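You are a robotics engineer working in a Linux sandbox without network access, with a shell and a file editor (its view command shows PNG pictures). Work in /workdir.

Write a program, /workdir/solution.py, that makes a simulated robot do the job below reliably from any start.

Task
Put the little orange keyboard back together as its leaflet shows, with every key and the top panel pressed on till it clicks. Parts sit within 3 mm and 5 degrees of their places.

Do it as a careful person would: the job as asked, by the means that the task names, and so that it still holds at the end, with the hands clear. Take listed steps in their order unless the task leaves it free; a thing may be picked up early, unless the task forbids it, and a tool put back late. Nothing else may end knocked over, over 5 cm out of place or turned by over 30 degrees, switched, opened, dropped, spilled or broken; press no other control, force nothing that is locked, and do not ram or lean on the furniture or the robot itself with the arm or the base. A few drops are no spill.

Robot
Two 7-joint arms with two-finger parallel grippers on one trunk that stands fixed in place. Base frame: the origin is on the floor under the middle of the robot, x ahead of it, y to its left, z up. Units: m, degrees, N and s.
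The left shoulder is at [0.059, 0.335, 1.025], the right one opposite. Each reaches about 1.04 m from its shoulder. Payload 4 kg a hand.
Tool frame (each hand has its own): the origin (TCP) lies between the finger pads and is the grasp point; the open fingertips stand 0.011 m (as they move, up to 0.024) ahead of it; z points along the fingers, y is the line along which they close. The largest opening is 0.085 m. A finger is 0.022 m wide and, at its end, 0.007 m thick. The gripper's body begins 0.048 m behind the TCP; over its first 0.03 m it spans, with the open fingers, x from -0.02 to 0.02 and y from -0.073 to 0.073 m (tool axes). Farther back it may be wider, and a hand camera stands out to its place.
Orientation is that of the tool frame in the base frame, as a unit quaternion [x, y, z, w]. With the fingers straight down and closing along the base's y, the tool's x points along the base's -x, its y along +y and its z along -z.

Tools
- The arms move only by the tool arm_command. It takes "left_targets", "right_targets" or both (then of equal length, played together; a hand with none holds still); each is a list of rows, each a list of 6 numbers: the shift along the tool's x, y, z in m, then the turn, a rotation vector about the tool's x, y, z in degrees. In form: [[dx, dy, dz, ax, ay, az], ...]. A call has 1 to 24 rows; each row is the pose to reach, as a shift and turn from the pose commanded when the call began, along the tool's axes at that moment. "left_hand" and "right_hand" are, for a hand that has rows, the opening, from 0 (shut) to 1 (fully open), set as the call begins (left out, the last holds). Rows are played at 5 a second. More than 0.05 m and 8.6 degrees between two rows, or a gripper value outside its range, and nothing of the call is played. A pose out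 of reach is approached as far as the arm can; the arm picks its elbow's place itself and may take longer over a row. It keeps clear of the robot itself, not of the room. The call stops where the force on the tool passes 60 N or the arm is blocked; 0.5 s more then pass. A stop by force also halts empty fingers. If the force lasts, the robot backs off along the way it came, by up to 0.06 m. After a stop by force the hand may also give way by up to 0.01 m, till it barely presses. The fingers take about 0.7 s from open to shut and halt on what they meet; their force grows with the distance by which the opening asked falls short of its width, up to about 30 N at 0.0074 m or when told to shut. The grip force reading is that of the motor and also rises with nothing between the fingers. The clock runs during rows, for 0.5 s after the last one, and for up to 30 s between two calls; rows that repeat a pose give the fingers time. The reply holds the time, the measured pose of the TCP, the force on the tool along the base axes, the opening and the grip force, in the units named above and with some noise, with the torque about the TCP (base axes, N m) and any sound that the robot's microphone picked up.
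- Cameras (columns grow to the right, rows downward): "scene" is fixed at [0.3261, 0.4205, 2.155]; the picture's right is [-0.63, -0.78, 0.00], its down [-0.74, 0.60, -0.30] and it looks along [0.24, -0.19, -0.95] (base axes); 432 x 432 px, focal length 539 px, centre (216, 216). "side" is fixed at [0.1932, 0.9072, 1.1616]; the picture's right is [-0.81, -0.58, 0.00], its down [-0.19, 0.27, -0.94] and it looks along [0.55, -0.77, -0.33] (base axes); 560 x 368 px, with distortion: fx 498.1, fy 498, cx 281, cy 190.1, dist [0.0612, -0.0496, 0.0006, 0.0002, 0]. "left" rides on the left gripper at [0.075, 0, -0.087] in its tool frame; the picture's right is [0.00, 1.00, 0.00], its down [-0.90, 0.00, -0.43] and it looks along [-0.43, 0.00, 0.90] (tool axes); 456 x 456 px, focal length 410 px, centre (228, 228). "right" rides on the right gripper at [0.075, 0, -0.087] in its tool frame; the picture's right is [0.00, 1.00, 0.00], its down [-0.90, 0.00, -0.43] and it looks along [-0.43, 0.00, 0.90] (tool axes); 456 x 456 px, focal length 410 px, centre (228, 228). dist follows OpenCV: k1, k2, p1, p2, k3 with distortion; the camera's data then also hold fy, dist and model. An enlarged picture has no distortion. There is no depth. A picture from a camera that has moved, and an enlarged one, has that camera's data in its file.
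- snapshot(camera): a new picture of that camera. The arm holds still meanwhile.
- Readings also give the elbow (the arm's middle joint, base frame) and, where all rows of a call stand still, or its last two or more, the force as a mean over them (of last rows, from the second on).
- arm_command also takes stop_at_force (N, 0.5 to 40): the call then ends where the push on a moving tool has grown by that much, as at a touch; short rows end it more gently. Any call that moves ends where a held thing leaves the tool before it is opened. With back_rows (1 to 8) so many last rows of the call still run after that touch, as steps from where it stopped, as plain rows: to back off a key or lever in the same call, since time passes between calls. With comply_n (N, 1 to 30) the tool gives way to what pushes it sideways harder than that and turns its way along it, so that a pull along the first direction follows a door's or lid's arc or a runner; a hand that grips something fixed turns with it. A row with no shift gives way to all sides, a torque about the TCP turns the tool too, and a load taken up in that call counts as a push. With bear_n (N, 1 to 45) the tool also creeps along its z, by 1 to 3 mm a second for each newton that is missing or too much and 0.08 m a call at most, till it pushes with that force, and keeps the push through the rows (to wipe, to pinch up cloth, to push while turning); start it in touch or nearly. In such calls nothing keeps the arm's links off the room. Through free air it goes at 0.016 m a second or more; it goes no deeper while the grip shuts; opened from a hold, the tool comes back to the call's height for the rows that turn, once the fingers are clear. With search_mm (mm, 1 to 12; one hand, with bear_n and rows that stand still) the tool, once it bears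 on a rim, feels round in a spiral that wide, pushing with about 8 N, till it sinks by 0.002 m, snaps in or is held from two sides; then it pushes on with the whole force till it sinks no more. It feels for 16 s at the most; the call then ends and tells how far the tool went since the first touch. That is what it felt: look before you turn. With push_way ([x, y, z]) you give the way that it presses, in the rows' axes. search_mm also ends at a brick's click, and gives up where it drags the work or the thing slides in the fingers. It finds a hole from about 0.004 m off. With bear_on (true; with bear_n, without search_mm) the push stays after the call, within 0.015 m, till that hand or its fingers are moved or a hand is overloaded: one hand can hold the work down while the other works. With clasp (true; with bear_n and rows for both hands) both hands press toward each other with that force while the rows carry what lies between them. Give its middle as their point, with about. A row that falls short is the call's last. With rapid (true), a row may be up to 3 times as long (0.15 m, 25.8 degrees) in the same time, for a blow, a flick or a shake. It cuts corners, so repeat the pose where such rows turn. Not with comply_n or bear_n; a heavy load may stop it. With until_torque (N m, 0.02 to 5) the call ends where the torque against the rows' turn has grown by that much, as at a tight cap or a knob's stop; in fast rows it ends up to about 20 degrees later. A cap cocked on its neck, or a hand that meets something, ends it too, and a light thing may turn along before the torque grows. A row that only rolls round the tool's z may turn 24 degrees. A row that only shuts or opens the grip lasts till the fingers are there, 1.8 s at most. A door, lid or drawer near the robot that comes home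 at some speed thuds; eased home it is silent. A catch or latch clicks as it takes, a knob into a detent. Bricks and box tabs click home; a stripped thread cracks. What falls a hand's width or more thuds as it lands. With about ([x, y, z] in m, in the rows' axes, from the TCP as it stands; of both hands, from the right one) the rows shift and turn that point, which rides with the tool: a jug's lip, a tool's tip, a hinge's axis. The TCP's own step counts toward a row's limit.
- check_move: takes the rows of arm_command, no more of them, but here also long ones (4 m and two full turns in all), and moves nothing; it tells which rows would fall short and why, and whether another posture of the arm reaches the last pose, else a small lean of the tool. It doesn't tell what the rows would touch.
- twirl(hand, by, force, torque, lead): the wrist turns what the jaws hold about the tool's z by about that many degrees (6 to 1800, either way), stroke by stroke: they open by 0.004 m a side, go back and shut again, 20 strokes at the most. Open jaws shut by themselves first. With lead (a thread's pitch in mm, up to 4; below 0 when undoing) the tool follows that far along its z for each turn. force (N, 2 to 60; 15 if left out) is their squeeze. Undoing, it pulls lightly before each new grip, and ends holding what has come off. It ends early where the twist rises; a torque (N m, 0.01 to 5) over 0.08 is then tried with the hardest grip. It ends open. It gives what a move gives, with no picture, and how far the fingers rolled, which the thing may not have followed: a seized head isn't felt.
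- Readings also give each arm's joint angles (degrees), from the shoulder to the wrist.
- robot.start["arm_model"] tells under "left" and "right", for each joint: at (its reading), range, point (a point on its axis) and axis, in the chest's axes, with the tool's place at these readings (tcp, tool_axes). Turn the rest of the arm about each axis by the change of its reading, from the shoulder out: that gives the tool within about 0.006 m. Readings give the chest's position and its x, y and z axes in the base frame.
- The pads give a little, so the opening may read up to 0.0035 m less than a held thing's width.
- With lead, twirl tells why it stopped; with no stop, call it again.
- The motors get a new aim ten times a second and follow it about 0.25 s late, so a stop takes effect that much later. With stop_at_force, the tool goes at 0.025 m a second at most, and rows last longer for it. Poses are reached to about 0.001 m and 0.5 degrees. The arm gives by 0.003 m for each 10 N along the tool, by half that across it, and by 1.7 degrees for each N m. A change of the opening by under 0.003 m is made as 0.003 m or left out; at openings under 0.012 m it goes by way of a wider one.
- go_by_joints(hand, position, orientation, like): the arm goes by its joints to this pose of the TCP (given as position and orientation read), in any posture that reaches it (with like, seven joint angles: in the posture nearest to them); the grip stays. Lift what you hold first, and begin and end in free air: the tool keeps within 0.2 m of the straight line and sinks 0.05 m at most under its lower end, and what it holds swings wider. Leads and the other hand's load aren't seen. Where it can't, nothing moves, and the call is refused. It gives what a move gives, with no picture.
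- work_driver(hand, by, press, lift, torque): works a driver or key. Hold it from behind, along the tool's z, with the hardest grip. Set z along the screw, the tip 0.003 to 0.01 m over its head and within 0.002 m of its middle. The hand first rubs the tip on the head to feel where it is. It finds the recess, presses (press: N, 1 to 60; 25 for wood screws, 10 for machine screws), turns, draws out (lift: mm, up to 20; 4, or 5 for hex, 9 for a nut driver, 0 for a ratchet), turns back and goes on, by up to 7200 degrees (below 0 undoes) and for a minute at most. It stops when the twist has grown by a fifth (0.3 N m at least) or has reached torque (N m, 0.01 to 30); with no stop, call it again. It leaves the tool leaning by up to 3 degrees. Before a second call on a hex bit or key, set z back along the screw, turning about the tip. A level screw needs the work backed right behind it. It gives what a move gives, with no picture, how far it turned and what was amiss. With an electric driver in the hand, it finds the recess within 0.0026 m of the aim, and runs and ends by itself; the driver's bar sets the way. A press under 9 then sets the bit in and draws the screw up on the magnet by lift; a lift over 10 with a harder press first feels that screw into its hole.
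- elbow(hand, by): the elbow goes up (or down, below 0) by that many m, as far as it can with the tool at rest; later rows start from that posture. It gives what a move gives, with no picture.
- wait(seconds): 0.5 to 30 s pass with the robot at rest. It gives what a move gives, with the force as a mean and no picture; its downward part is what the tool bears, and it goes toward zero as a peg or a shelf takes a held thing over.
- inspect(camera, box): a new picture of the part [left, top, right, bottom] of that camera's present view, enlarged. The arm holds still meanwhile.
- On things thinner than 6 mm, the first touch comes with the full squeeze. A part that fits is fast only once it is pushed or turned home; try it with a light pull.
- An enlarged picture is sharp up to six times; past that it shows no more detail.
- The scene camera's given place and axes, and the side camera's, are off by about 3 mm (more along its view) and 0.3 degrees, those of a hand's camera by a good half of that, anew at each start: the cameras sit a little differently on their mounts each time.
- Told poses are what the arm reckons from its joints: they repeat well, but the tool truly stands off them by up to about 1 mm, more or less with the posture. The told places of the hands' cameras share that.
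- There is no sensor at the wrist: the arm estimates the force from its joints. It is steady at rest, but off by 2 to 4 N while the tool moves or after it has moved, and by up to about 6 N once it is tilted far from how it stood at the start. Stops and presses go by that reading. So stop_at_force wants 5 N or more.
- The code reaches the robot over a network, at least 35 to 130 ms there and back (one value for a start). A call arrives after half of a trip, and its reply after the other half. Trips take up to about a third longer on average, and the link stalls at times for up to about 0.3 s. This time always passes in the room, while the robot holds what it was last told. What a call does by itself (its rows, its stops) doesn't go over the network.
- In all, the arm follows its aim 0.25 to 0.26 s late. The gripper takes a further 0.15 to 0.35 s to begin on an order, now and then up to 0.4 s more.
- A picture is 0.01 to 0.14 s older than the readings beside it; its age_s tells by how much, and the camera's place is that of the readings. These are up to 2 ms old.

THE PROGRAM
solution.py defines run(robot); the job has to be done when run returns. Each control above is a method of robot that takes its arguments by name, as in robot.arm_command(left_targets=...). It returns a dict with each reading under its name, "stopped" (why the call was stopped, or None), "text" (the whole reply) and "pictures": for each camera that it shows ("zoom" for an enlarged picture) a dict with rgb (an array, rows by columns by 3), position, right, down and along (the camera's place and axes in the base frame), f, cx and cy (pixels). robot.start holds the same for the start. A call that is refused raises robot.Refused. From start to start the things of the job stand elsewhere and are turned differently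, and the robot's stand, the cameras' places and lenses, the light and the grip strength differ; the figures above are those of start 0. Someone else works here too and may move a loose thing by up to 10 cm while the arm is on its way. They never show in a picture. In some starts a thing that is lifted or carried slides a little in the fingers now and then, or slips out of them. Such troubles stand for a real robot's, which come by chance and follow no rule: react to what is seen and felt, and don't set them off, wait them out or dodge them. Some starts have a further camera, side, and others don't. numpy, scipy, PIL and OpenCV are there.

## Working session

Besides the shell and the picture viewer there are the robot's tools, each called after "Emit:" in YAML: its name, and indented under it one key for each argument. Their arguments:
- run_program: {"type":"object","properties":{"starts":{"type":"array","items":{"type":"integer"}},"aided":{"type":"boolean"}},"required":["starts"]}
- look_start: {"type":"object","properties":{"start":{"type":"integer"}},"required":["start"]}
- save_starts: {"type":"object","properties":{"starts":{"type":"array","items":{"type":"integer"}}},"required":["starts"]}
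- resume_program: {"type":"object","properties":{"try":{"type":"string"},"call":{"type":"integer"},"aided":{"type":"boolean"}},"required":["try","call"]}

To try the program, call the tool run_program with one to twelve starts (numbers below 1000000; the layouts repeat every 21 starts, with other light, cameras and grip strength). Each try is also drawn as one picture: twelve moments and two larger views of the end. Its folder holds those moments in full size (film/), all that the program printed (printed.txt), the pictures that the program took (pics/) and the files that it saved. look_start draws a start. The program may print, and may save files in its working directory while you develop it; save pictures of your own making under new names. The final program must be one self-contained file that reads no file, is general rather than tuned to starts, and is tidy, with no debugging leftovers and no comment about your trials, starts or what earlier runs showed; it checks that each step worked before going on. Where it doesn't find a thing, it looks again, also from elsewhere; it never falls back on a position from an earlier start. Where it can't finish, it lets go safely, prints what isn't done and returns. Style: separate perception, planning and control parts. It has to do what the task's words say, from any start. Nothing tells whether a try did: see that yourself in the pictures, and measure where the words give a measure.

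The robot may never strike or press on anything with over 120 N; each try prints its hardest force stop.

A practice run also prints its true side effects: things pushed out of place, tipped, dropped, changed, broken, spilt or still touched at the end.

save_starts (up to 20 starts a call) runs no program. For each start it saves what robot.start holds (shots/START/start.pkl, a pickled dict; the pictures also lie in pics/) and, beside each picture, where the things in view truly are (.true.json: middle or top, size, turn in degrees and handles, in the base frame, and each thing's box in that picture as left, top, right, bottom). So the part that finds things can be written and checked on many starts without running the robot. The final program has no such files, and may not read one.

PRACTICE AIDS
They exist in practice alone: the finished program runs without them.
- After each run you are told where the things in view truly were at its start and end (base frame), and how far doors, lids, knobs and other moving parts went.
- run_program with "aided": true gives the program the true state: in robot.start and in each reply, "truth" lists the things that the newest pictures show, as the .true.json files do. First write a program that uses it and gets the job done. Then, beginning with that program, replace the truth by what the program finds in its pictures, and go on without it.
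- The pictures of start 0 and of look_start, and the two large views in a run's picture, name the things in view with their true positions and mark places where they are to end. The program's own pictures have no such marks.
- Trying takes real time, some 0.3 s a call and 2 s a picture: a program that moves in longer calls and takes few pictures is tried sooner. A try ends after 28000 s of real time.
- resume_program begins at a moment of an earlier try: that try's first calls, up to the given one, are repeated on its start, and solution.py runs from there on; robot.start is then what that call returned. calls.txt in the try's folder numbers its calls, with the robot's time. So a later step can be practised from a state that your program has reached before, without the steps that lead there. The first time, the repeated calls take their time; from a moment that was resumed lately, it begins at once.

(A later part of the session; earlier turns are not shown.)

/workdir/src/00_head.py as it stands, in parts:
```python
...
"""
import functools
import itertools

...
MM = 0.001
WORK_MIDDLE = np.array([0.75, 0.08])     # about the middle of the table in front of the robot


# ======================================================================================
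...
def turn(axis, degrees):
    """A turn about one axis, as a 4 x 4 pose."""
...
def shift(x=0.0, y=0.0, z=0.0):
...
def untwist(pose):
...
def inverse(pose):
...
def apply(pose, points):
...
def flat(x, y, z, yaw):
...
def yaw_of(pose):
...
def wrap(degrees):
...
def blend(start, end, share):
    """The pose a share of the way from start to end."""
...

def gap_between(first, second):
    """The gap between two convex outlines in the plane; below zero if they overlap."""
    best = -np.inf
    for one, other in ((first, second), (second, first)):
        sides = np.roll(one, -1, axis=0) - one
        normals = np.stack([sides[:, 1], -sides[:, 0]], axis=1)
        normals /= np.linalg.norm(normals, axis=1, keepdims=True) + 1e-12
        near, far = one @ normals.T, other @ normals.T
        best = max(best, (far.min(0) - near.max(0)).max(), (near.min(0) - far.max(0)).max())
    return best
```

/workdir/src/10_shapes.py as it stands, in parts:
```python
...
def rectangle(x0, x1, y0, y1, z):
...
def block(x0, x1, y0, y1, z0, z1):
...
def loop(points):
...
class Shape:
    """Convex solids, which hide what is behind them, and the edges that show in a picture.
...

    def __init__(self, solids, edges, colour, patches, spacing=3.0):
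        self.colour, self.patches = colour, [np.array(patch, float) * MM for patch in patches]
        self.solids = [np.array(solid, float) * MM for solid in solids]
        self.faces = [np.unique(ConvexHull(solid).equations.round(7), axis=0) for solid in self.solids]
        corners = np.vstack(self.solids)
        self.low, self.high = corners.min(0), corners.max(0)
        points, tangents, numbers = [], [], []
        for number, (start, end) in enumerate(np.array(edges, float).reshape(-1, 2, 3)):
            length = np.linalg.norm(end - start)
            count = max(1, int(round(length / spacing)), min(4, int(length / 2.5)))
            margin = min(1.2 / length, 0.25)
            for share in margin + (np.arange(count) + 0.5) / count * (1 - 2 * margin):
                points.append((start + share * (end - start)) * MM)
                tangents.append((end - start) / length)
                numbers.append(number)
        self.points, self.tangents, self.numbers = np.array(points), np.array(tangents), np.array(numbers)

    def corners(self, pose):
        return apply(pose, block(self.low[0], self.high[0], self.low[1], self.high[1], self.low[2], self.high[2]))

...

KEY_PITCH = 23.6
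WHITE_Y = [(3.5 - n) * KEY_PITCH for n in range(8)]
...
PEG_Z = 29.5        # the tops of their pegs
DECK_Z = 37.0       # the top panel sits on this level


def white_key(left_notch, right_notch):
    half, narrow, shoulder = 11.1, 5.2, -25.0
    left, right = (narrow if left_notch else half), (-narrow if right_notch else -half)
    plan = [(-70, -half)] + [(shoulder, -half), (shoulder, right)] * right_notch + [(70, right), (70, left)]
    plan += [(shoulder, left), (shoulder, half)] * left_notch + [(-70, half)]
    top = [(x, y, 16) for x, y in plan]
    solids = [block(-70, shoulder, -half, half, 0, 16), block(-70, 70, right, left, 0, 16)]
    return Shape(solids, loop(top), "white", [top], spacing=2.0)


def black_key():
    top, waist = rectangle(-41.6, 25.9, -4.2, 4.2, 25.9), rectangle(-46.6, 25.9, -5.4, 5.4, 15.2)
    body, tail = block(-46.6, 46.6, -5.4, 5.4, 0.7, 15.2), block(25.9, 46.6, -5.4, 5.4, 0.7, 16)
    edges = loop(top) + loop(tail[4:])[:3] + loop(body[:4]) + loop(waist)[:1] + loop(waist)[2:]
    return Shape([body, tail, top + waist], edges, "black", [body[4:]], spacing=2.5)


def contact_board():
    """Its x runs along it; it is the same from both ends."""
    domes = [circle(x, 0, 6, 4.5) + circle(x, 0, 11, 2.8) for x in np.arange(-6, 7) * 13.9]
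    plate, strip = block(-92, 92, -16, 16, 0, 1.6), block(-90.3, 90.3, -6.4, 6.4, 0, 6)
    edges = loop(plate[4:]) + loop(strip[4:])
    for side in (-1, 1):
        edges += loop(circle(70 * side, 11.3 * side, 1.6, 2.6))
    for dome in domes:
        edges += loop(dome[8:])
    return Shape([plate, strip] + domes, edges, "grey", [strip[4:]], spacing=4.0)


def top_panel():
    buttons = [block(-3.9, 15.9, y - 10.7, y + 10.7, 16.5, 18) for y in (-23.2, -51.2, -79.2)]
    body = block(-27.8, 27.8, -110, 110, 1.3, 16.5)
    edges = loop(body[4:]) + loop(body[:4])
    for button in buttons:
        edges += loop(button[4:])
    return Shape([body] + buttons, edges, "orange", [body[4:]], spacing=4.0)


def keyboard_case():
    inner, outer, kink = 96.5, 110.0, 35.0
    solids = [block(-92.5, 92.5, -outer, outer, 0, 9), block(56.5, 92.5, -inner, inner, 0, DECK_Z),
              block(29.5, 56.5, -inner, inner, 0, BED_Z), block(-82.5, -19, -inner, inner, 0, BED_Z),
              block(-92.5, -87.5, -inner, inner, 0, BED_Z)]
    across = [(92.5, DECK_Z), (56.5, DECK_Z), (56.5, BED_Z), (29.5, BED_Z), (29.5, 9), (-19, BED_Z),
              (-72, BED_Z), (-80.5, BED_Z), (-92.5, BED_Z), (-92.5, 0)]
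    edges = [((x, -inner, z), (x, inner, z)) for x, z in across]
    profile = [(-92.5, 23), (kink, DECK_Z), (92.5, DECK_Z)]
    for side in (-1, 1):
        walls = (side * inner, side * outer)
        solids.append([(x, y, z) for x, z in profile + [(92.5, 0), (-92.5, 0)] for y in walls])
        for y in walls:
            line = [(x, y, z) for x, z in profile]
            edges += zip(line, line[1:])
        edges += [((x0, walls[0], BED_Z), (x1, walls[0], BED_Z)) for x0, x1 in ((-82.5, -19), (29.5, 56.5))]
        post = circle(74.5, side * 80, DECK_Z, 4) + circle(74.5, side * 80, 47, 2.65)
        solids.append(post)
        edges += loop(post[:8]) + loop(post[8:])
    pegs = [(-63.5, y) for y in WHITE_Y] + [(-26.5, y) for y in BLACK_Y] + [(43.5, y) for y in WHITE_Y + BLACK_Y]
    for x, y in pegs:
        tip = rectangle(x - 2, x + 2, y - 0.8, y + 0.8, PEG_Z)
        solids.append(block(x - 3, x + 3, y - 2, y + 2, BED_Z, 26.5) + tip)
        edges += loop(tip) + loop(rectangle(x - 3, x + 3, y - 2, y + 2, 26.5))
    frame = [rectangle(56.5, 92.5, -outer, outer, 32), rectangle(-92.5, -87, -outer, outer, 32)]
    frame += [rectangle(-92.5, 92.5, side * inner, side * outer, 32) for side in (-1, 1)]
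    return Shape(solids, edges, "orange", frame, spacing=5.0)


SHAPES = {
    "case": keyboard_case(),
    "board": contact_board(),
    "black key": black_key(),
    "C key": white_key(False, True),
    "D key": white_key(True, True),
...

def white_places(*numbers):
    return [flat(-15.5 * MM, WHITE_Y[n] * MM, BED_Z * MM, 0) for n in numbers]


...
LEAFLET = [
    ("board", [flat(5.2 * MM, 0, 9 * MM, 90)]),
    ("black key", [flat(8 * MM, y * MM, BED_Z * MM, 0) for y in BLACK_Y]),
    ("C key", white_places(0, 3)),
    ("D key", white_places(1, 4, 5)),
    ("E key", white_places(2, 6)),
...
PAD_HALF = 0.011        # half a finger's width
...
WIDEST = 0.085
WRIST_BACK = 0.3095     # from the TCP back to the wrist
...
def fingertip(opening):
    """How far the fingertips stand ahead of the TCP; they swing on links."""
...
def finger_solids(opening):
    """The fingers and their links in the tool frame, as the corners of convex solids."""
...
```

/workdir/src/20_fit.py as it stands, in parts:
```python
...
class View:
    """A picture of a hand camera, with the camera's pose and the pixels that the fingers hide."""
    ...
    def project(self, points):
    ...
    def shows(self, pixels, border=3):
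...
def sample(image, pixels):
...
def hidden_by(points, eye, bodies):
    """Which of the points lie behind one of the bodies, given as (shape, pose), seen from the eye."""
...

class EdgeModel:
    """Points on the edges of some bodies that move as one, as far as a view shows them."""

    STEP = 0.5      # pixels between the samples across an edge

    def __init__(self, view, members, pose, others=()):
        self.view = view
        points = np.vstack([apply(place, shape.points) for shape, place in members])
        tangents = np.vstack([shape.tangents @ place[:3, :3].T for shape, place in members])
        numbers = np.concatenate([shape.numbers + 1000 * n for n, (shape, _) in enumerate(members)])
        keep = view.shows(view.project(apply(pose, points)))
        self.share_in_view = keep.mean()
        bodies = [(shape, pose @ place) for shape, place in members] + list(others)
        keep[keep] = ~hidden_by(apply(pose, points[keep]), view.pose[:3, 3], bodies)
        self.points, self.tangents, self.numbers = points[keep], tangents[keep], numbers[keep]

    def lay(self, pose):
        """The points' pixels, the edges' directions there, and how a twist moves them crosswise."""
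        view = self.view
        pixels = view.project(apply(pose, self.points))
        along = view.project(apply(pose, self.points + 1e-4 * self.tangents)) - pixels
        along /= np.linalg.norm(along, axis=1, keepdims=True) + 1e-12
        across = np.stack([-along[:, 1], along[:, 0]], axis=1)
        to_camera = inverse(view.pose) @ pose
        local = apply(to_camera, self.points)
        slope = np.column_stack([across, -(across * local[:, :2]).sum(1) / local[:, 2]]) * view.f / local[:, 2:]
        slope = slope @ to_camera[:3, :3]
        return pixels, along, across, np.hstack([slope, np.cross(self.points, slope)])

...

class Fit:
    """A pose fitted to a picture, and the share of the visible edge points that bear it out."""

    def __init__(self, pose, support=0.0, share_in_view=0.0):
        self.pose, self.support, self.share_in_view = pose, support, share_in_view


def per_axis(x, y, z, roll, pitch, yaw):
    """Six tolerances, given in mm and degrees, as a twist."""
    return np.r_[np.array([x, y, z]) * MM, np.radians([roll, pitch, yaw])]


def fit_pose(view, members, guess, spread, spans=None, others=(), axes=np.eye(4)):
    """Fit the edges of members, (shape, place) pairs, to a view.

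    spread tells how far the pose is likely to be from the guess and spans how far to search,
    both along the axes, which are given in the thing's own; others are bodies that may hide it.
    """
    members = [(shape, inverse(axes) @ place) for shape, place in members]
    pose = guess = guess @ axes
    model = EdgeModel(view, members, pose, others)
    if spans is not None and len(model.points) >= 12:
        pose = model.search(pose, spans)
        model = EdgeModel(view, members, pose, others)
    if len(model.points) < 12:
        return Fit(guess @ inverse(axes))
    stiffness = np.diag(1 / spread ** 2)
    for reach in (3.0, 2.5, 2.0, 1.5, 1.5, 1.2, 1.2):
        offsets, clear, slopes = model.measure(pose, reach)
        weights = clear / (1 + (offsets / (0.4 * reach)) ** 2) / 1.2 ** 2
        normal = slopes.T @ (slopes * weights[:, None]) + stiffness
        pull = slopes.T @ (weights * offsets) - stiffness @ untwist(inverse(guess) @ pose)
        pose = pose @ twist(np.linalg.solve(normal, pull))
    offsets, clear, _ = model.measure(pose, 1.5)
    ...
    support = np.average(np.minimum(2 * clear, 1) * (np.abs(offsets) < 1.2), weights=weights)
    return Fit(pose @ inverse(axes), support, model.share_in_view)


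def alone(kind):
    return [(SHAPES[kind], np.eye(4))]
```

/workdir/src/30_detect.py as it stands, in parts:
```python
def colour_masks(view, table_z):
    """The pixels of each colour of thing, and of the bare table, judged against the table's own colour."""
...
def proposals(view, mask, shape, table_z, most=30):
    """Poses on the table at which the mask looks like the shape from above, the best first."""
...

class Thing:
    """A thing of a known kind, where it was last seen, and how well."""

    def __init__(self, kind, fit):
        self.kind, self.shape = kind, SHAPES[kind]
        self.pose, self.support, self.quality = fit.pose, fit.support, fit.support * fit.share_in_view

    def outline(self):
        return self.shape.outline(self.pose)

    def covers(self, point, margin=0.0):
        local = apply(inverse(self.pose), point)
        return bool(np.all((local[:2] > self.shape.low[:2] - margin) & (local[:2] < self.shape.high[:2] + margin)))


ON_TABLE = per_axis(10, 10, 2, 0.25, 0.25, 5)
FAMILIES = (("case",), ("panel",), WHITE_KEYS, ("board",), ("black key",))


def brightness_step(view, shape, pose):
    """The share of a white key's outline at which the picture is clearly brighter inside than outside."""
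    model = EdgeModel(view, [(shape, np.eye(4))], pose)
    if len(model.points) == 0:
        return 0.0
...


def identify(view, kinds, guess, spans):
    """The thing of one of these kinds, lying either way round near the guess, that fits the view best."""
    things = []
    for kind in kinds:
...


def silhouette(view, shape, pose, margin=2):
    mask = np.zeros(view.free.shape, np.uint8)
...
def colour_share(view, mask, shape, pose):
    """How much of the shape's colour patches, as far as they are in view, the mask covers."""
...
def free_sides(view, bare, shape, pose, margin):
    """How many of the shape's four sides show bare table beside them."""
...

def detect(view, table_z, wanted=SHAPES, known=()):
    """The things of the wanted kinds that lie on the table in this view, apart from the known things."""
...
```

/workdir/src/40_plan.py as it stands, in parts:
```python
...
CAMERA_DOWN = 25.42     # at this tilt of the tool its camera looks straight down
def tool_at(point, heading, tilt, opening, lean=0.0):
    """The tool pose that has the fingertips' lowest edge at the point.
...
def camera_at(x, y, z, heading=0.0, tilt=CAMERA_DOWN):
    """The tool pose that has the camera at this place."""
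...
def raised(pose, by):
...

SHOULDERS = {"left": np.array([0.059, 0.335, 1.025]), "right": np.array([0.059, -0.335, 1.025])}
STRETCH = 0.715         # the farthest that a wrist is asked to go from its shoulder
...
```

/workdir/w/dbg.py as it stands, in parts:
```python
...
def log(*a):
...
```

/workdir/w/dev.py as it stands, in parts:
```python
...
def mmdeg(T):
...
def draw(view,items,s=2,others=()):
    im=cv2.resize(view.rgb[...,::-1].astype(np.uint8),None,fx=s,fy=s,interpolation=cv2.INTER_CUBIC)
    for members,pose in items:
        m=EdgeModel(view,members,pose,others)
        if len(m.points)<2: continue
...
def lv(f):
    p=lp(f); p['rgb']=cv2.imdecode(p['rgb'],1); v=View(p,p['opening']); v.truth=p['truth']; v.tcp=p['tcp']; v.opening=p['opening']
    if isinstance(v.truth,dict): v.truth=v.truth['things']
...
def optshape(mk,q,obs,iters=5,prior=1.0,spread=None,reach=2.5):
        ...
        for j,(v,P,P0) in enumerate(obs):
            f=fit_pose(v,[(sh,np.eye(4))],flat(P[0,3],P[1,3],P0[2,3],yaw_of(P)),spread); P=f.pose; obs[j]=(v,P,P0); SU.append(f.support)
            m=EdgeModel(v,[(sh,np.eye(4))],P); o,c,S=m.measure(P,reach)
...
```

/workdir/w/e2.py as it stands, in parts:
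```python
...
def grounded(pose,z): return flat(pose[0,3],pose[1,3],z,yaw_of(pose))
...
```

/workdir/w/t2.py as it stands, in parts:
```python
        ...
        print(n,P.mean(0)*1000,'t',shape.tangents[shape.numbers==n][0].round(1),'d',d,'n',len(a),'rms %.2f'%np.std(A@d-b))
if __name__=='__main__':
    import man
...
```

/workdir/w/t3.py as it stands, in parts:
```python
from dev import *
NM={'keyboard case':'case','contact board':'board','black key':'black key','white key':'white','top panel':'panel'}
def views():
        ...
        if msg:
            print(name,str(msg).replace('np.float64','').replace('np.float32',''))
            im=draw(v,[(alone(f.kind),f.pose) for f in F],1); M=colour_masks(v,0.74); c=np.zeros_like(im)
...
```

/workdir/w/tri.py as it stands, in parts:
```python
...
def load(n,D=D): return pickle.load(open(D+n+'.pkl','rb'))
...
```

```bash
cd /workdir; python3 - <<'EOF'
s=open('src/00_head.py').read()
s=s[:s.index('def gap_between')].rstrip()+'\n\n\n'
s=s.replace("import functools\n","import copy\nimport functools\n")
open('src/00_head.py','w').write(s)

s=open('src/10_shapes.py').read()
s=s.replace('''    def __init__(self, solids, edges, colour, patches, spacing=3.0):
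        self.colour, self.patches = colour, [np.array(patch, float) * MM for patch in patches]
''','''    def __init__(self, kind, solids, edges, colour, patches, spacing):
        self.kind, self.colour = kind, colour
        self.patches = [np.array(patch, float) * MM for patch in patches]
''')
s=s.replace('''        corners = np.vstack(self.solids)
        self.low, self.high = corners.min(0), corners.max(0)
''','')
a=s.index('    def corners(self, pose)'); b=s.index('KEY_PITCH =')
s=s[:a]+'''    @property
    def low(self):
        return np.vstack(self.solids).min(0)

    @property
    def high(self):
        return np.vstack(self.solids).max(0)

    def corners(self, pose):
        return apply(pose, block(*np.stack([self.low, self.high], axis=1).ravel()))

    def moved(self, pose):
        shape = copy.copy(self)
        shape.solids = [apply(pose, solid) for solid in self.solids]
        shape.patches = [apply(pose, patch) for patch in self.patches]
        shape.faces = [faces @ inverse(pose) for faces in self.faces]
        shape.points, shape.tangents = apply(pose, self.points), self.tangents @ pose[:3, :3].T
        return shape

    def joined(self, part):
        shape = copy.copy(self)
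        shape.solids, shape.faces = self.solids + part.solids, self.faces + part.faces
        shape.points, shape.tangents = np.vstack([self.points, part.points]), np.vstack([self.tangents, part.tangents])
        shape.numbers = np.r_[self.numbers, part.numbers + self.numbers.max() + 1]
        return shape


'''+s[b:]
s=s.replace("def white_key(left_notch, right_notch):","def white_key(kind, left_notch, right_notch):").replace('Shape(solids, loop(top), "white"','Shape(kind, solids, loop(top), "white"')
s=s.replace('Shape([body, tail, top + waist]','Shape("black key", [body, tail, top + waist]').replace('Shape([plate, strip] + domes','Shape("board", [plate, strip] + domes').replace('Shape([body] + buttons','Shape("panel", [body] + buttons').replace('Shape(solids, edges, "orange"','Shape("case", solids, edges, "orange"')
a=s.index('SHAPES = {'); b=s.index('def white_places')
s=s[:a]+'''SHAPES = {shape.kind: shape for shape in (
    keyboard_case(), top_panel(), white_key("C key", False, True), white_key("D key", True, True),
    white_key("E key", True, False), white_key("end key", False, False), contact_board(), black_key())}
WHITE_KEYS = ("C key", "D key", "E key", "end key")


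'''+s[b:]
open('src/10_shapes.py','w').write(s)

s=open('src/20_fit.py').read()
a=s.index('class EdgeModel'); b=s.index('    def lay(self')
s=s[:a]+'''class EdgeModel:
    """Points on the edges of a shape, as far as a view shows them; others are bodies that may hide them."""

    STEP = 0.5      # pixels between the samples across an edge

    def __init__(self, view, shape, pose, others=()):
        self.view = view
        keep = view.shows(view.project(apply(pose, shape.points)))
        self.share_in_view = keep.mean()
        keep[keep] = ~hidden_by(apply(pose, shape.points[keep]), view.pose[:3, 3], [(shape, pose), *others])
        self.points, self.tangents, self.numbers = shape.points[keep], shape.tangents[keep], shape.numbers[keep]

'''+s[b:]
a=s.index('class Fit:'); b=s.index('def per_axis')
s=s[:a]+'''class Thing:
    """A shape at a pose, with the share of its visible edges that the picture bore out."""

    def __init__(self, shape, pose, support=0.0, share_in_view=0.0):
        self.shape, self.kind, self.pose = shape, shape.kind, pose
        self.support, self.share_in_view = support, share_in_view

    def covers(self, point):
        local = apply(inverse(self.pose), point)[:2]
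        return bool(np.all((local > self.shape.low[:2]) & (local < self.shape.high[:2])))


'''+s[b:]
s=s.replace("def fit_pose(view, members, guess","def fit_pose(view, shape, guess").replace("Fit the edges of members, (shape, place) pairs, to a view.","Fit the edges of a shape to a view, and give the thing that was seen.")
s=s.replace("    members = [(shape, inverse(axes) @ place) for shape, place in members]\n    pose = guess = guess @ axes\n","    about_axes = shape.moved(inverse(axes))\n    pose = guess = guess @ axes\n").replace("EdgeModel(view, members, pose, others)","EdgeModel(view, about_axes, pose, others)")
s=s.replace("return Fit(guess @ inverse(axes))","return Thing(shape, guess @ inverse(axes))").replace("return Fit(pose @","return Thing(shape, pose @")
s=s[:s.index('def alone')].rstrip()+'\n'
open('src/20_fit.py','w').write(s)

s=open('src/30_detect.py').read()
a=s.index('class Thing:'); b=s.index('def brightness_step')
s=s[:a]+'''ON_TABLE = per_axis(10, 10, 2, 0.25, 0.25, 5)


'''+s[b:]
s=s.replace("EdgeModel(view, [(shape, np.eye(4))], pose)","EdgeModel(view, shape, pose)")
a=s.index('def identify'); b=s.index('def silhouette')
s=s[:a]+'''def identify(view, shapes, guess, spans):
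    """The thing of one of these shapes, lying either way round near the guess, that fits the view best."""
    things = []
    for shape in shapes:
        for about in (0, 180)[:1 if shape.kind in ("board", "end key") else 2]:
            thing = fit_pose(view, shape, guess @ turn("z", about), ON_TABLE, spans)
            if shape.colour == "white":
                thing.support = (thing.support + 2 * brightness_step(view, shape, thing.pose)) / 3
            things.append(thing)
    return max(things, key=lambda thing: thing.support)


'''+s[b:]
a=s.index('def detect')
s=s[:a]+'''def detect(view, table_z, families, known=()):
    """The things that lie on the table in this view, apart from the known ones.

    families are lists of shapes that look alike.
    """
    masks = colour_masks(view, table_z)
    explained = np.zeros(view.free.shape, bool)
    for thing in known:
        explained |= silhouette(view, thing.shape, thing.pose)
    found = []
    for shapes in families:
        mask = masks[shapes[0].colour]
        spans = per_axis(24 if shapes[0].colour == "orange" else 14, 8, 0, 0, 0, 4)
        for guess in proposals(view, mask & ~explained, shapes[0], table_z):
            if (any(thing.covers(guess[:3, 3]) for thing in [*known, *found])
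                    or free_sides(view, masks["bare"], shapes[0], guess, 9 * MM) < 2):
                continue
            thing = identify(view, shapes, guess, spans)
            sides = free_sides(view, masks["bare"], thing.shape, thing.pose, 5 * MM)
            if (thing.support * thing.share_in_view > {4: 0.68, 3: 0.82, 2: 0.9}.get(sides, 1)
                    and colour_share(view, mask & ~explained, thing.shape, thing.pose) > 0.55):
                found.append(thing)
                explained |= silhouette(view, thing.shape, thing.pose)
    return found
'''
open('src/30_detect.py','w').write(s)
EOF
cat > src/35_bench.py <<'EOF'


class Ground:
    """A map of where the table has shown nothing but its bare top and the things of the job."""

    CELL = 4 * MM
    ORIGIN = WORK_MIDDLE - (0.4, 0.8)

    def __init__(self):
        self.open = np.zeros((200, 400), bool)
        self.distance = np.zeros(self.open.shape)

    def add(self, view, table_z, things):
        mask = colour_masks(view, table_z)["bare"]
        for thing in things:
            mask |= silhouette(view, thing.shape, thing.pose, 5)
        cells = self.ORIGIN + np.moveaxis(np.indices(self.open.shape), 0, -1) * self.CELL
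        pixels = view.project(np.dstack([cells, np.full(self.open.shape, table_z)]))
        self.open |= view.shows(pixels) & (sample(mask.astype(np.float32), pixels) > 0.5)
        without_specks = cv2.morphologyEx(self.open.astype(np.uint8), cv2.MORPH_CLOSE, np.ones((3, 3), np.uint8))
        self.distance = (cv2.distanceTransform(without_specks, cv2.DIST_L2, 5) - 1) * self.CELL

    def clearance(self, points):
        cells = ((points[:, :2] - self.ORIGIN) / self.CELL).round().astype(int).clip(0, np.array(self.open.shape) - 1)
        return self.distance[cells[:, 0], cells[:, 1]].min()


class Bench:
    """What is known of the table and of the things on it."""

    def __init__(self):
        self.table_z = None
        self.things = []
        self.assembly = SHAPES["case"]      # the case with the parts that are home
        self.ground = Ground()

    @property
    def case(self):
        return next((thing for thing in self.things if thing.kind == "case"), None)

    def family(self, kind):
        if kind == "case":
            return [self.assembly]
        return [SHAPES[name] for name in (WHITE_KEYS if kind in WHITE_KEYS else [kind])]

    def replace(self, old, new=None):
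        self.things = [thing for thing in self.things if thing is not old] + [new] * (new is not None)

    def seat(self, shape, place):
        self.assembly = self.assembly.joined(shape.moved(place))
        self.replace(self.case, Thing(self.assembly, self.case.pose))

    def measure_height(self, view):
        """Take the table's height from the size of the case in a view, if it shows there."""
        for z in USUAL_TABLE_HEIGHTS:
            for case in detect(view, z, [self.family("case")]):
                self.table_z = fit_pose(view, case.shape, case.pose, per_axis(10, 10, 30, 0.25, 0.25, 5)).pose[2, 3]
                return

    def see_again(self, view, thing):
        """The thing as the view shows it near its last place, or None."""
        spans = per_axis(8, 8, 0, 0, 0, 3)
        if thing.kind == "case":
            seen = fit_pose(view, thing.shape, thing.pose, ON_TABLE, spans)
        else:
            seen = identify(view, self.family(thing.kind), thing.pose, spans)
        return seen if seen.support > (0.9 if thing.shape.colour == "white" else 0.68) else None

    def take_in(self, view):
        """Bring all that the view shows up to date."""
        for thing in list(self.things):
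            if view.shows(view.project(apply(thing.pose, thing.shape.points))).mean() > 0.9:
                self.replace(thing, self.see_again(view, thing))
        families = [self.family(kind) for kind in ("case", "panel", "C key", "board", "black key")]
        for new in detect(view, self.table_z, families, self.things):
            for old in list(self.things):
                if new.covers(old.pose[:3, 3]) or old.kind == new.kind in ("case", "panel", "board", "end key"):
                    self.replace(old)
            if new.kind == "end key" and abs(yaw_of(new.pose)) > 90:
                new.pose = new.pose @ turn("z", 180)
            self.things.append(new)
        self.ground.add(view, self.table_z, self.things)

    def see_case(self, view, place, others=(), slack=5):
        """Measure the case around one of its places; slack is how far off it may be, in mm."""
        spread = per_axis(slack, slack, min(slack, 2), 0.3, 0.3, slack / 4)
        spans = per_axis(slack, slack, 0, 0, 0, slack / 4) if slack > 1 else None
        seen = fit_pose(view, self.assembly, self.case.pose, spread, spans, others, shift(*place[:3, 3]))
        log('   case', view.n, mmdeg(inverse(self.case.pose) @ seen.pose), seen.support)  #DBG
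        if seen.support > 0.6:
            self.replace(self.case, seen)
        return seen.support > 0.6

    def see_at_place(self, view, shape, place):
        """A part as it sits at or just over its place; its pose is given from that place."""
        goal = self.case.pose @ place
        seen = fit_pose(view, shape, goal @ shift(z=2 * MM), per_axis(2, 2, 4, 1, 3, 2), per_axis(3, 3, 6, 0, 0, 0),
                        [(self.assembly, self.case.pose)])
        seen.pose = inverse(goal) @ seen.pose
        log('   at place', view.n, mmdeg(seen.pose), seen.support)  #DBG
        return seen


class Held:
    """A part between the fingers, and where it sits there."""

    def __init__(self, view, shape, grip):
        """The view is taken with the fingers just shut and the part still at rest."""
        self.shape, self.grip = shape, grip
        seen = fit_pose(view, shape, view.tool @ inverse(grip.tool), per_axis(4, 3, 2.5, 0.4, 0.4, 1),
                        per_axis(6, 4, 0, 0, 0, 1), axes=grip.axes)
        self.in_hand, self.support = inverse(view.tool) @ seen.pose, seen.support
        log('   gripped', view.n, mmdeg(grip.tool @ self.in_hand), seen.support)  #DBG

    def see(self, view):
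        """The part as the view shows it, or None. It can slide only along the pads."""
        guess, axes = view.tool @ self.in_hand, self.grip.axes
        seen = fit_pose(view, self.shape, guess, per_axis(1.5, 0.7, 1.5, 0.3, 1.5, 0.4), axes=axes)
        for pitch in (0, -6, 6, -14, 14) if seen.support < self.support - 0.08 else ():
            slid = fit_pose(view, self.shape, guess @ axes @ turn("y", pitch) @ inverse(axes),
                            per_axis(8, 1, 5, 0.5, 5, 0.7), per_axis(10, 1, 4, 0, 3, 0), axes=axes)
            if slid.support > seen.support + 0.04:
                seen = slid
        log('   held', view.n, mmdeg(inverse(guess @ axes) @ seen.pose @ axes), seen.support)  #DBG
        if seen.support < 0.55:
            return None
        self.in_hand = inverse(view.tool) @ seen.pose
        return seen
EOF
python3 - <<'EOF'
s=open('/workdir/src/00_head.py').read()
s=s.replace("# about the middle of the table in front of the robot\n","# about the middle of the table in front of the robot\nUSUAL_TABLE_HEIGHTS = (0.74, 0.72, 0.76, 0.70, 0.78, 0.68, 0.80)\n")
open('/workdir/src/00_head.py','w').write(s)
s=open('/workdir/src/40_plan.py').read()
s=s[:s.index('SHOULDERS =')]+'''def grounded(pose, z):
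    """The pose of a thing that rests on a level."""
    return flat(pose[0, 3], pose[1, 3], z, yaw_of(pose))


SHOULDERS = {"left": np.array([0.059, 0.335, 1.025]), "right": np.array([0.059, -0.335, 1.025])}
UPPER_ARM, FOREARM = 0.42, 0.315
STRETCH = 0.72          # the farthest that a wrist is asked to go from its shoulder
CARRY = 0.06            # parts are carried this high above the table
HOVER = 0.08            # and looked at from this far above the grip
ROOM = 2.5 * MM         # the fingers keep at least this far from other things


def within_reach(hand, tools, spare=0.0):
    """Whether the arm, with its elbow up, can take all of these tool poses."""
    for tool in tools:
        line = apply(tool, (0, 0, -WRIST_BACK)) - SHOULDERS[hand]
        length = np.linalg.norm(line)
        if not 0.3 < length < STRETCH - spare or abs(yaw_of(tool)) > 150:
            return False
        slope = np.arcsin(line[2] / length)
        slope -= np.arccos((FOREARM ** 2 + length ** 2 - UPPER_ARM ** 2) / (2 * FOREARM * length))
        forearm = np.r_[line[:2] / np.linalg.norm(line[:2]) * np.cos(slope), np.sin(slope)]
        if forearm @ tool[:3, 2] < np.cos(np.radians(108)):
            return False
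    return True


def along_lines(pairs):
    """Points at most 4 mm apart on the lines between pairs of points."""
    return np.vstack([np.linspace(a, b, int(np.linalg.norm(np.subtract(a, b)) / (4 * MM)) + 2) for a, b in pairs])


@functools.lru_cache(maxsize=None)
def hand_points(opening):
    body = np.array(block(-0.022, 0.022, -0.06, 0.06, -0.08, -0.048))
    return along_lines(pair for solid in finger_solids(opening) + [body] for pair in itertools.combinations(solid, 2))


@functools.lru_cache(maxsize=None)
def foot_points(shape):
    low, high = shape.low, shape.high
    return along_lines(loop(rectangle(low[0], high[0], low[1], high[1], 4 * MM)))


def clearance(points, things):
    """How far the points stay from the things, up to 2 cm; below zero if they reach into one."""
    least = 0.02
    for thing in things:
        local = apply(inverse(thing.pose), points)
        near = local[np.all((local > thing.shape.low - 0.02) & (local < thing.shape.high + 0.02), axis=1)]
        for faces in thing.shape.faces if len(near) else ():
            least = min(least, (near @ faces[:, :3].T + faces[:, 3]).max(1).min())
    return least


def sweep_clearance(bench, thing, poses):
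    """The room around a thing as it slides over the table through these poses."""
    points = np.vstack([apply(pose, foot_points(thing.shape)) for pose in poses])
    return min(bench.ground.clearance(points), clearance(points, [other for other in bench.things if other is not thing]))


class Grip:
    """A way to hold a part: axes at the fingertips, x along the pads, and the tool's tilt. Sizes in mm.

    With a skew the fingers come down turned by that much, and swing the part into line as they shut.
    """

    def __init__(self, point, heading, tilt, width, cost, gap=5.5, skew=0):
        self.axes, self.width, self.cost, self.skew = flat(*np.array(point) * MM, heading), width * MM, cost, skew
        self.tool = self.axes @ tool_at((0, 0, 0), 0, tilt, self.width)
        self.opening = ((width + 16 * np.sin(np.radians(abs(skew)))) / np.cos(np.radians(skew)) + 2 * gap) * MM
        self.swings = [self.axes @ turn("z", angle) @ inverse(self.axes)
                       for angle in np.linspace(0, skew, abs(skew) // 4 + 1)]


@functools.lru_cache(maxsize=None)
def grips(kind):
    """The grips that leave the fingers room at a part's place in the case, the best first."""
    if kind == "board":
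        found = [Grip((x, 0, 3.2), 0, tilt, 13, abs(skew) / 20 + abs(x + 20) / 30 + abs(tilt - 45) / 5, skew=skew)
                 for x in (-20, -38, 0, -55) for tilt in (45, 50) for skew in range(-55, 56, 5)]
    elif kind == "panel":
        found = [Grip((0, -back * side, 7.5), 90 * side, tilt, 55.6, back / 20 + abs(tilt - 42) / 8)
                 for side in (-1, 1) for back in (10, 30, 45) for tilt in (30, 35, 40, 45, 50, 55)]
    else:
        black = kind == "black key"
        spots = (-28, -12, 4) if black else (-30, -46, -56) if kind == "end key" else (-46, -56)
        found = [Grip((x, 0, 14 if black else 10.5), 0, tilt, 11 if black else 22.2,
                      number + (tilt - 40) / 10 + (5.5 - gap), gap)
                 for number, x in enumerate(spots) for tilt in (40, 45, 50, 55) for gap in (5.5, 3.5)]
    return sorted(found, key=lambda grip: grip.cost)


def stations(kind):
    """Where a held part pauses on its way down, as shifts from its place; at the last it is let go."""
    heights = {"board": (34, 12, 1), "black key": (30, 13, 5.5), "panel": (22, 14, 4)}.get(kind, (30, 19, 5))
    poses = [shift(z=height * MM) for height in heights]
    if kind == "panel":
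        poses[0] = shift(x=-55 * MM) @ poses[0]
    return poses


class Pick:
    """Which hand takes a thing how, and to which place of the case it goes."""

    def __init__(self, thing, about, grip, hand, place, room):
        self.thing, self.about, self.grip, self.hand, self.place, self.room = thing, about, grip, hand, place, room
        self.merit = min(room, 2 * ROOM) / MM - grip.cost

    def tool(self, pose):
        return pose @ self.about @ self.grip.swings[-1] @ self.grip.tool


def ways_round(kind):
    return [np.eye(4), turn("z", 180)] if kind == "board" else [np.eye(4)]


def hands_for(grip, goal, kind, spare=0.0):
    """The hands that can set a part on its goal with this grip."""
    tools = [goal @ station @ grip.tool for station in stations(kind)]
    return [hand for hand in SHOULDERS if within_reach(hand, tools, spare)]


def plan_pick(bench, thing, place, pose=None, spare=0.0):
    """The best way to take a thing to a place of the case, as it lies or if it lay at the pose; or None."""
    pose = grounded(thing.pose, bench.table_z) if pose is None else pose
    others = [other for other in bench.things if other is not thing]
    best = None
    for grip, about in itertools.product(grips(thing.kind), ways_round(thing.kind)):
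        if best and best.merit > 2 * ROOM / MM - grip.cost:
            break
        tool = pose @ about @ grip.swings[-1] @ grip.tool
        hands = [hand for hand in SHOULDERS if within_reach(hand, (tool, raised(tool, HOVER)), spare)]
        choices = [(hand, place @ way) for way in ways_round(thing.kind) if hands
                   for hand in hands_for(grip, bench.case.pose @ place @ way, thing.kind) if hand in hands]
        if choices:
            room = clearance(apply(tool, hand_points(grip.opening)), others)
            if grip.skew:
                room = min(room, sweep_clearance(bench, thing, [pose @ about @ swing for swing in grip.swings]))
            hand, turned = min(choices, key=lambda choice: np.linalg.norm(SHOULDERS[choice[0]] - tool[:3, 3]))
            pick = Pick(thing, about, grip, hand, turned, room)
            best = pick if best is None or pick.merit > best.merit else best
    return best


def plan_touch(axes, opening, hands, ends=()):
    """A hand and its tool pose for touching down at the axes, and sliding on to the ends; or None."""
    for tilt, hand in itertools.product((30, 40, 48, 55), hands):
        tools = [pose @ tool_at((0, 0, 0), 0, tilt, opening) for pose in (axes, raised(axes, 0.05), *ends)]
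        if within_reach(hand, tools, spare=0.005):
            return hand, tools[0]
    return None


def press_spots(kind):
    """Where to press a part home, in its own axes: first where that should do, then over each of its pegs."""
    spots = {"black key": [(-6, 0, 25.9), (18, 0, 25.9), (-32, 0, 25.9)],
             "panel": [(8, 2, 16.5), (8, 78, 16.5), (-16, -78, 16.5)]}.get(kind, [(-46, 0, 16), (60, 0, 16)])
    return [shift(*np.array(spot) * MM) for spot in spots]


DRAG_OPENING = 0.06
DRAG_SPOTS = {"board": flat(0, 0, 11 * MM, 90), "panel": shift(-13 * MM, 0, 16.5 * MM),
              "case": shift(72 * MM, 0, DECK_Z * MM)}


def plan_drag(bench, thing, is_good, cell):
    """The shortest clear way to slide a thing to a pose that is good, as a hand, its tool pose and shifts."""
    pose = grounded(thing.pose, bench.table_z)
    axes = pose @ DRAG_SPOTS[thing.kind]
    if abs(yaw_of(axes)) > 90:
        axes = axes @ turn("z", 180)
    hands = sorted(SHOULDERS, key=lambda hand: np.linalg.norm(SHOULDERS[hand] - axes[:3, 3]))
    needed = min(2 * ROOM, sweep_clearance(bench, thing, [pose]) - MM)
    offsets = [np.array([x, y, 0]) * cell for x in range(-14, 4) for y in range(-12, 13) if x or y]
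    for offset in sorted(offsets, key=np.linalg.norm):
        if sweep_clearance(bench, thing, [shift(*offset) @ pose]) < 2 * ROOM or not is_good(shift(*offset) @ pose):
            continue
        for legs in ([offset], [offset * (0, 1, 0), offset * (1, 0, 0)], [offset * (1, 0, 0), offset * (0, 1, 0)]):
            corners = np.cumsum([np.zeros(3)] + legs, axis=0)
            poses = [shift(*point) @ pose for point in along_lines(zip(corners, corners[1:]))]
            touch = plan_touch(axes, DRAG_OPENING, hands, [shift(*corner) @ axes for corner in corners])
            if touch and sweep_clearance(bench, thing, poses) > needed:
                return (*touch, legs)
    return None


def bare_spot(bench, hand):
    """Axes on the bare table, well clear of everything, that the hand can touch."""
    spots = [np.array([x, y, bench.table_z]) for x in np.arange(0.54, 0.85, 0.02) for y in np.arange(-0.5, 0.7, 0.02)]
    middle = (bench.case.pose[:3, 3] + SHOULDERS[hand] * (0, 1, 0) + bench.case.pose[:3, 3] * (1, 0, 1)) / 2
    for spot in sorted(spots, key=lambda spot: np.linalg.norm(spot - middle)):
        tool = tool_at(spot, 0, 40, 0)
        if (bench.ground.clearance(spot[None]) > 0.025 and within_reach(hand, [tool])
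                and clearance(apply(raised(tool, -0.005), hand_points(0.0)), bench.things) > 0.015):
            return tool
    return None
'''
open('/workdir/src/40_plan.py','w').write(s)
EOF
cat > src/50_control.py <<'EOF'


# ======================================================================================
# Control
# ======================================================================================

class Trouble(Exception):
    """A step did not work out."""


UP = np.array([0.0, 0.0, 1.0])


class Arm:
    """One arm with its gripper and its camera."""

    def __init__(self, robot, hand):
        self.robot, self.hand = robot, hand
        self.side = 1 if hand == "left" else -1
        self.table_z = None     # the table's height as this arm feels it
        self.read(robot.start)

    def read(self, reply):
        self.pose = shift(*reply[self.hand + "_position"])
        self.pose[:3, :3] = Rotation.from_quat(reply[self.hand + "_orientation"]).as_matrix()
        self.opening = reply[self.hand + "_gripper_width"]
        self.force = np.array(reply[self.hand + "_ft_force"])
        self.heard = str(reply.get("heard") or "")

    @property
    def tip(self):
        """The middle of the fingertips' lowest edge."""
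        return apply(self.pose, (-PAD_HALF, 0, fingertip(self.opening)))

    def play(self, steps, opening=None, **options):
        """Send one call; steps are poses relative to the tool. Tells whether it ran to its end."""
        rows = [untwist(step) for step in steps]
        options[self.hand + "_targets"] = [[*map(float, row[:3]), *map(float, np.degrees(row[3:]))] for row in rows]
        if opening is not None:
            options[self.hand + "_hand"] = float(np.clip(opening / WIDEST, 0, 1))
        reply = self.robot.arm_command(**options)
        self.read(reply)
        if self.heard or reply["stopped"] or 'short' in reply['text']: log('      !', reply['time'], self.heard, str(reply["stopped"])[:110], [l[:150] for l in reply['text'].splitlines() if 'short' in l])  #DBG
        return not reply["stopped"]

    def move(self, *goals, opening=None, stride=0.04, **options):
        """Go through the goals in straight lines, easing in and out. Tells whether nothing stopped it."""
        start, poses = self.pose, []
        for origin, goal in zip((start,) + goals, goals):
            step = untwist(inverse(origin) @ goal)
            count = int(max(np.linalg.norm(step[:3]) / stride, np.degrees(np.linalg.norm(step[3:])) / 7))
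            strides = np.ones(1) if count == 0 else np.r_[0.5, np.ones(count), 0.5, 0.15]
            poses += [blend(origin, goal, share) for share in strides.cumsum() / strides.sum()]
        for first in range(0, len(poses), 24):
            batch = poses[first:first + 24]
            if not self.play([inverse(start) @ pose for pose in batch], opening, **options):
                return False
            start, opening = batch[-1], None
        return True

    def miss(self, goal):
        """How far the hand is from a goal; a degree counts as a millimetre."""
        step = untwist(inverse(goal) @ self.pose)
        return max(np.linalg.norm(step[:3]), np.degrees(np.linalg.norm(step[3:])) * MM)

    def reach(self, *goals, **options):
        """Move through free air, and make sure of having got there."""
        if not self.move(*goals, **options) or self.miss(goals[-1]) > 1.5 * MM and not self.move(goals[-1]):
            raise Trouble(f"the {self.hand} arm was stopped on its way")
        if self.miss(goals[-1]) > 4 * MM:
            raise Trouble(f"the {self.hand} arm fell short")

    def travel(self, goal, level, opening=None):
        """Go to the goal with the TCP above a level, turning by way of straight ahead."""
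        start, end = (raised(pose, max(level - pose[2, 3], 0)) for pose in (self.pose, goal))
        if start[2, 3] > self.pose[2, 3] + 0.01:
            self.reach(start)
        goals = [end, goal] if end[2, 3] > goal[2, 3] else [goal]
        if abs(yaw_of(end) - yaw_of(start)) > 120:
            between = blend(*(pose @ turn("z", 0) for pose in (start, end)), 0.5)
            between[:3, :3] = tool_at((0, 0, 0), (yaw_of(start) + yaw_of(end)) / 2, 35, 0)[:3, :3]
            goals.insert(0, between)
        self.reach(*goals, opening=opening)

    def nudge(self, offset, rows=1, opening=None, **options):
        """Shift the commanded pose along the base axes, also while the tool is pressed against something."""
        local = self.pose[:3, :3].T @ offset
        return self.play([shift(*local * (row + 1) / rows) for row in range(rows)], opening, **options)

    def set_opening(self, opening):
        self.play([np.eye(4)], opening)

    def look(self):
        return View(self.robot.snapshot(camera=self.hand)["pictures"][self.hand], self.opening)

    def park(self, level):
        self.travel(camera_at(0.47, 0.5 * self.side, 1.15), level)

    def turn_camera_outward(self):
        """Half a turn of the wrist, the way that keeps its last joint within range."""
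        place = (0.48, 0.36 * self.side, max(self.pose[2, 3], 1.02))
        self.reach(tool_at(place, -90 * self.side, 0, WIDEST), opening=WIDEST)
        self.park(place[2])

    def touch_down(self, depth):
        """Go straight down by that much at most. Tells whether the fingers came to rest on something."""
        floor = self.pose[2, 3] - depth
        for _ in range(3):
            if self.move(raised(self.pose, floor - self.pose[2, 3]), stop_at_force=6):
                return False
            height = self.pose[2, 3]
            self.nudge(-1.5 * MM * UP)
            if height - self.pose[2, 3] < 0.9 * MM:
                return True
        return False

    def press(self, at_rest):
        """Press down in rising steps, with no push sideways, till a click is heard. Tells whether it was."""
        ahead = turn("z", yaw_of(self.pose))[:3, 0]
        for push in (12, 20, 27, 34, 41, 47, 51):
            if CLICKED(self.heard):
                break
            felt = self.force - at_rest
            down = np.clip(push - felt[2], 0, 10) * 0.26 * MM
            if not self.nudge(-down * (UP + 0.25 * ahead) + felt * (1, 1, 0) * 0.12 * MM):
                break
            log('     press', push, self.force - at_rest, self.tip * 1000)  #DBG
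        return CLICKED(self.heard)

    def drag(self, legs):
        """Slide what lies under the fingertips along these shifts."""
        for leg in legs:
            rows = int(np.linalg.norm(leg) / 0.012) + 2
            way = [float(part) for part in -self.pose[2, :3]]
            if not self.nudge(leg, min(rows, 24), bear_n=12, push_way=way):
                break


def CLICKED(heard):
    return "snap" in heard or "click" in heard
EOF
cat > src/60_job.py <<'EOF'


# ======================================================================================
# The job
# ======================================================================================

SURVEY_HEIGHT = 0.45
SURVEY_SPOTS = [(0.74, 0.08), (0.74, 0.28), (0.74, 0.48), (0.74, -0.12), (0.74, -0.32),
                (0.60, -0.32), (0.60, -0.12), (0.60, 0.08), (0.60, 0.28), (0.60, 0.48),
                (0.80, 0.56), (0.83, 0.38), (0.80, 0.18), (0.80, -0.2), (0.82, -0.42)]
TRIES = 8


class Job:
    def __init__(self, robot):
        self.arms = {hand: Arm(robot, hand) for hand in SHOULDERS}
        self.arm = None         # the arm at work; the other is parked
        self.bench = Bench()
        self.held = None
        self.to_do = [(kind, place) for kind, places in LEAFLET for place in places]

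    @property
    def travel_level(self):
        return (self.bench.table_z or max(USUAL_TABLE_HEIGHTS)) + 0.11

    def use(self, hand):
        if self.arm not in (None, self.arms[hand]):
            self.arm.park(self.travel_level)
        self.arm = self.arms[hand]
        return self.arm

    # ---- looking ----

    def look_down(self, x, y, height=SURVEY_HEIGHT):
        """A picture from above a spot, or from as near to it as an arm gets."""
        z = (self.bench.table_z or USUAL_TABLE_HEIGHTS[0]) + height
        hands = sorted(SHOULDERS, key=lambda hand: abs(SHOULDERS[hand][1] - y) - 0.3 * (self.arm is self.arms[hand]))
        for back, hand in itertools.product(np.arange(0, 0.3, 0.03), hands):
            tool = camera_at(x - back, y, z, tilt=CAMERA_DOWN + np.degrees(np.arctan(back / height)) / 2)
            if within_reach(hand, [tool]):
                self.use(hand).travel(tool, self.travel_level, WIDEST)
                return self.arm.look()
        raise Trouble("no arm can look at the spot")

    def missing(self):
        """The kinds of which fewer things are known than the job still needs."""
        needed = ["case"] + [kind for kind, _ in self.to_do]
        known = [thing.kind for thing in self.bench.things]
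        return [kind for kind in needed if known.count(kind) < needed.count(kind)]

    def survey(self, spots, enough):
        for x, y in spots:
            view = self.look_down(x, y)
            if self.bench.table_z is None:
                self.bench.measure_height(view)
            if self.bench.table_z is not None:
                self.bench.take_in(view)
            log('survey', view.n, x, y, self.missing())  #DBG
            if enough():
                return

    def search(self, kind, near):
        """Look for a thing that isn't where it was, from there outward."""
        spots = [tuple(near[:2] - (0.03, 0))] + sorted(SURVEY_SPOTS, key=lambda spot: np.linalg.norm(spot - near[:2]))
        self.survey(spots, lambda: kind not in self.missing())

    def feel_table(self, hand):
        """Touch the bare table, to know its height as this arm reckons it."""
        arm, tool = self.use(hand), bare_spot(self.bench, hand)
        if tool is None:
            raise Trouble("no bare spot on the table")
        arm.travel(raised(tool, 0.03), self.travel_level, 0)
        touched = arm.touch_down(0.045)
        height = arm.tip[2]
        arm.nudge(0.03 * UP, 2)
        if not touched or abs(height - self.bench.table_z) > 0.01:
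            raise Trouble("the table isn't where it was seen")
        arm.table_z = height
        log('table', hand, height * 1000, self.bench.table_z * 1000, arm.tip)  #DBG

    def arm_for(self, hand):
        if self.arms[hand].table_z is None:
            self.feel_table(hand)
        return self.use(hand)

    def look_again(self, thing):
        """A picture from where the hand is. If the thing isn't where it was, search for it and start over."""
        view = self.arm.look()
        seen = self.bench.see_again(view, thing)
        log('   again', view.n, thing.kind, seen and (seen.kind, mmdeg(inverse(thing.pose) @ seen.pose), round(seen.support, 2)))  #DBG
        self.bench.replace(thing, seen)
        if seen is None:
            self.search(thing.kind, thing.pose[:3, 3])
        if seen is None or seen.kind != thing.kind or abs(wrap(yaw_of(seen.pose) - yaw_of(thing.pose))) > 10:
            raise Trouble(f"the {thing.kind} doesn't lie as it did")
        return seen

    # ---- sliding things within reach ----

    def slide(self, thing, is_good, cell):
        plan = plan_drag(self.bench, thing, is_good, cell)
        if plan is None:
            return False
        hand, tool, legs = plan
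        log('drag', thing.kind, hand, np.array(legs) * 1000)  #DBG
        arm = self.arm_for(hand)
        from_thing = inverse(grounded(thing.pose, self.bench.table_z)) @ tool
        arm.travel(raised(tool, 0.13), self.travel_level, DRAG_OPENING)
        thing = self.look_again(thing)
        tool = grounded(thing.pose, arm.table_z) @ from_thing
        arm.reach(raised(tool, 0.03))
        if arm.touch_down(0.035) and arm.miss(tool) < 4 * MM:
            start = arm.pose
            arm.drag(legs)
            thing.pose = shift(*(arm.pose - start)[:2, 3]) @ thing.pose
        arm.nudge(0.04 * UP, 2)
        self.bench.take_in(self.look_down(*thing.pose[:2, 3], 0.36))
        return True

    def bring_case_within_reach(self, kind, place):
        def is_good(case, spare=0.004):
            return any(hands_for(grip, case @ place @ way, kind, spare) for grip in grips(kind) for way in ways_round(kind))

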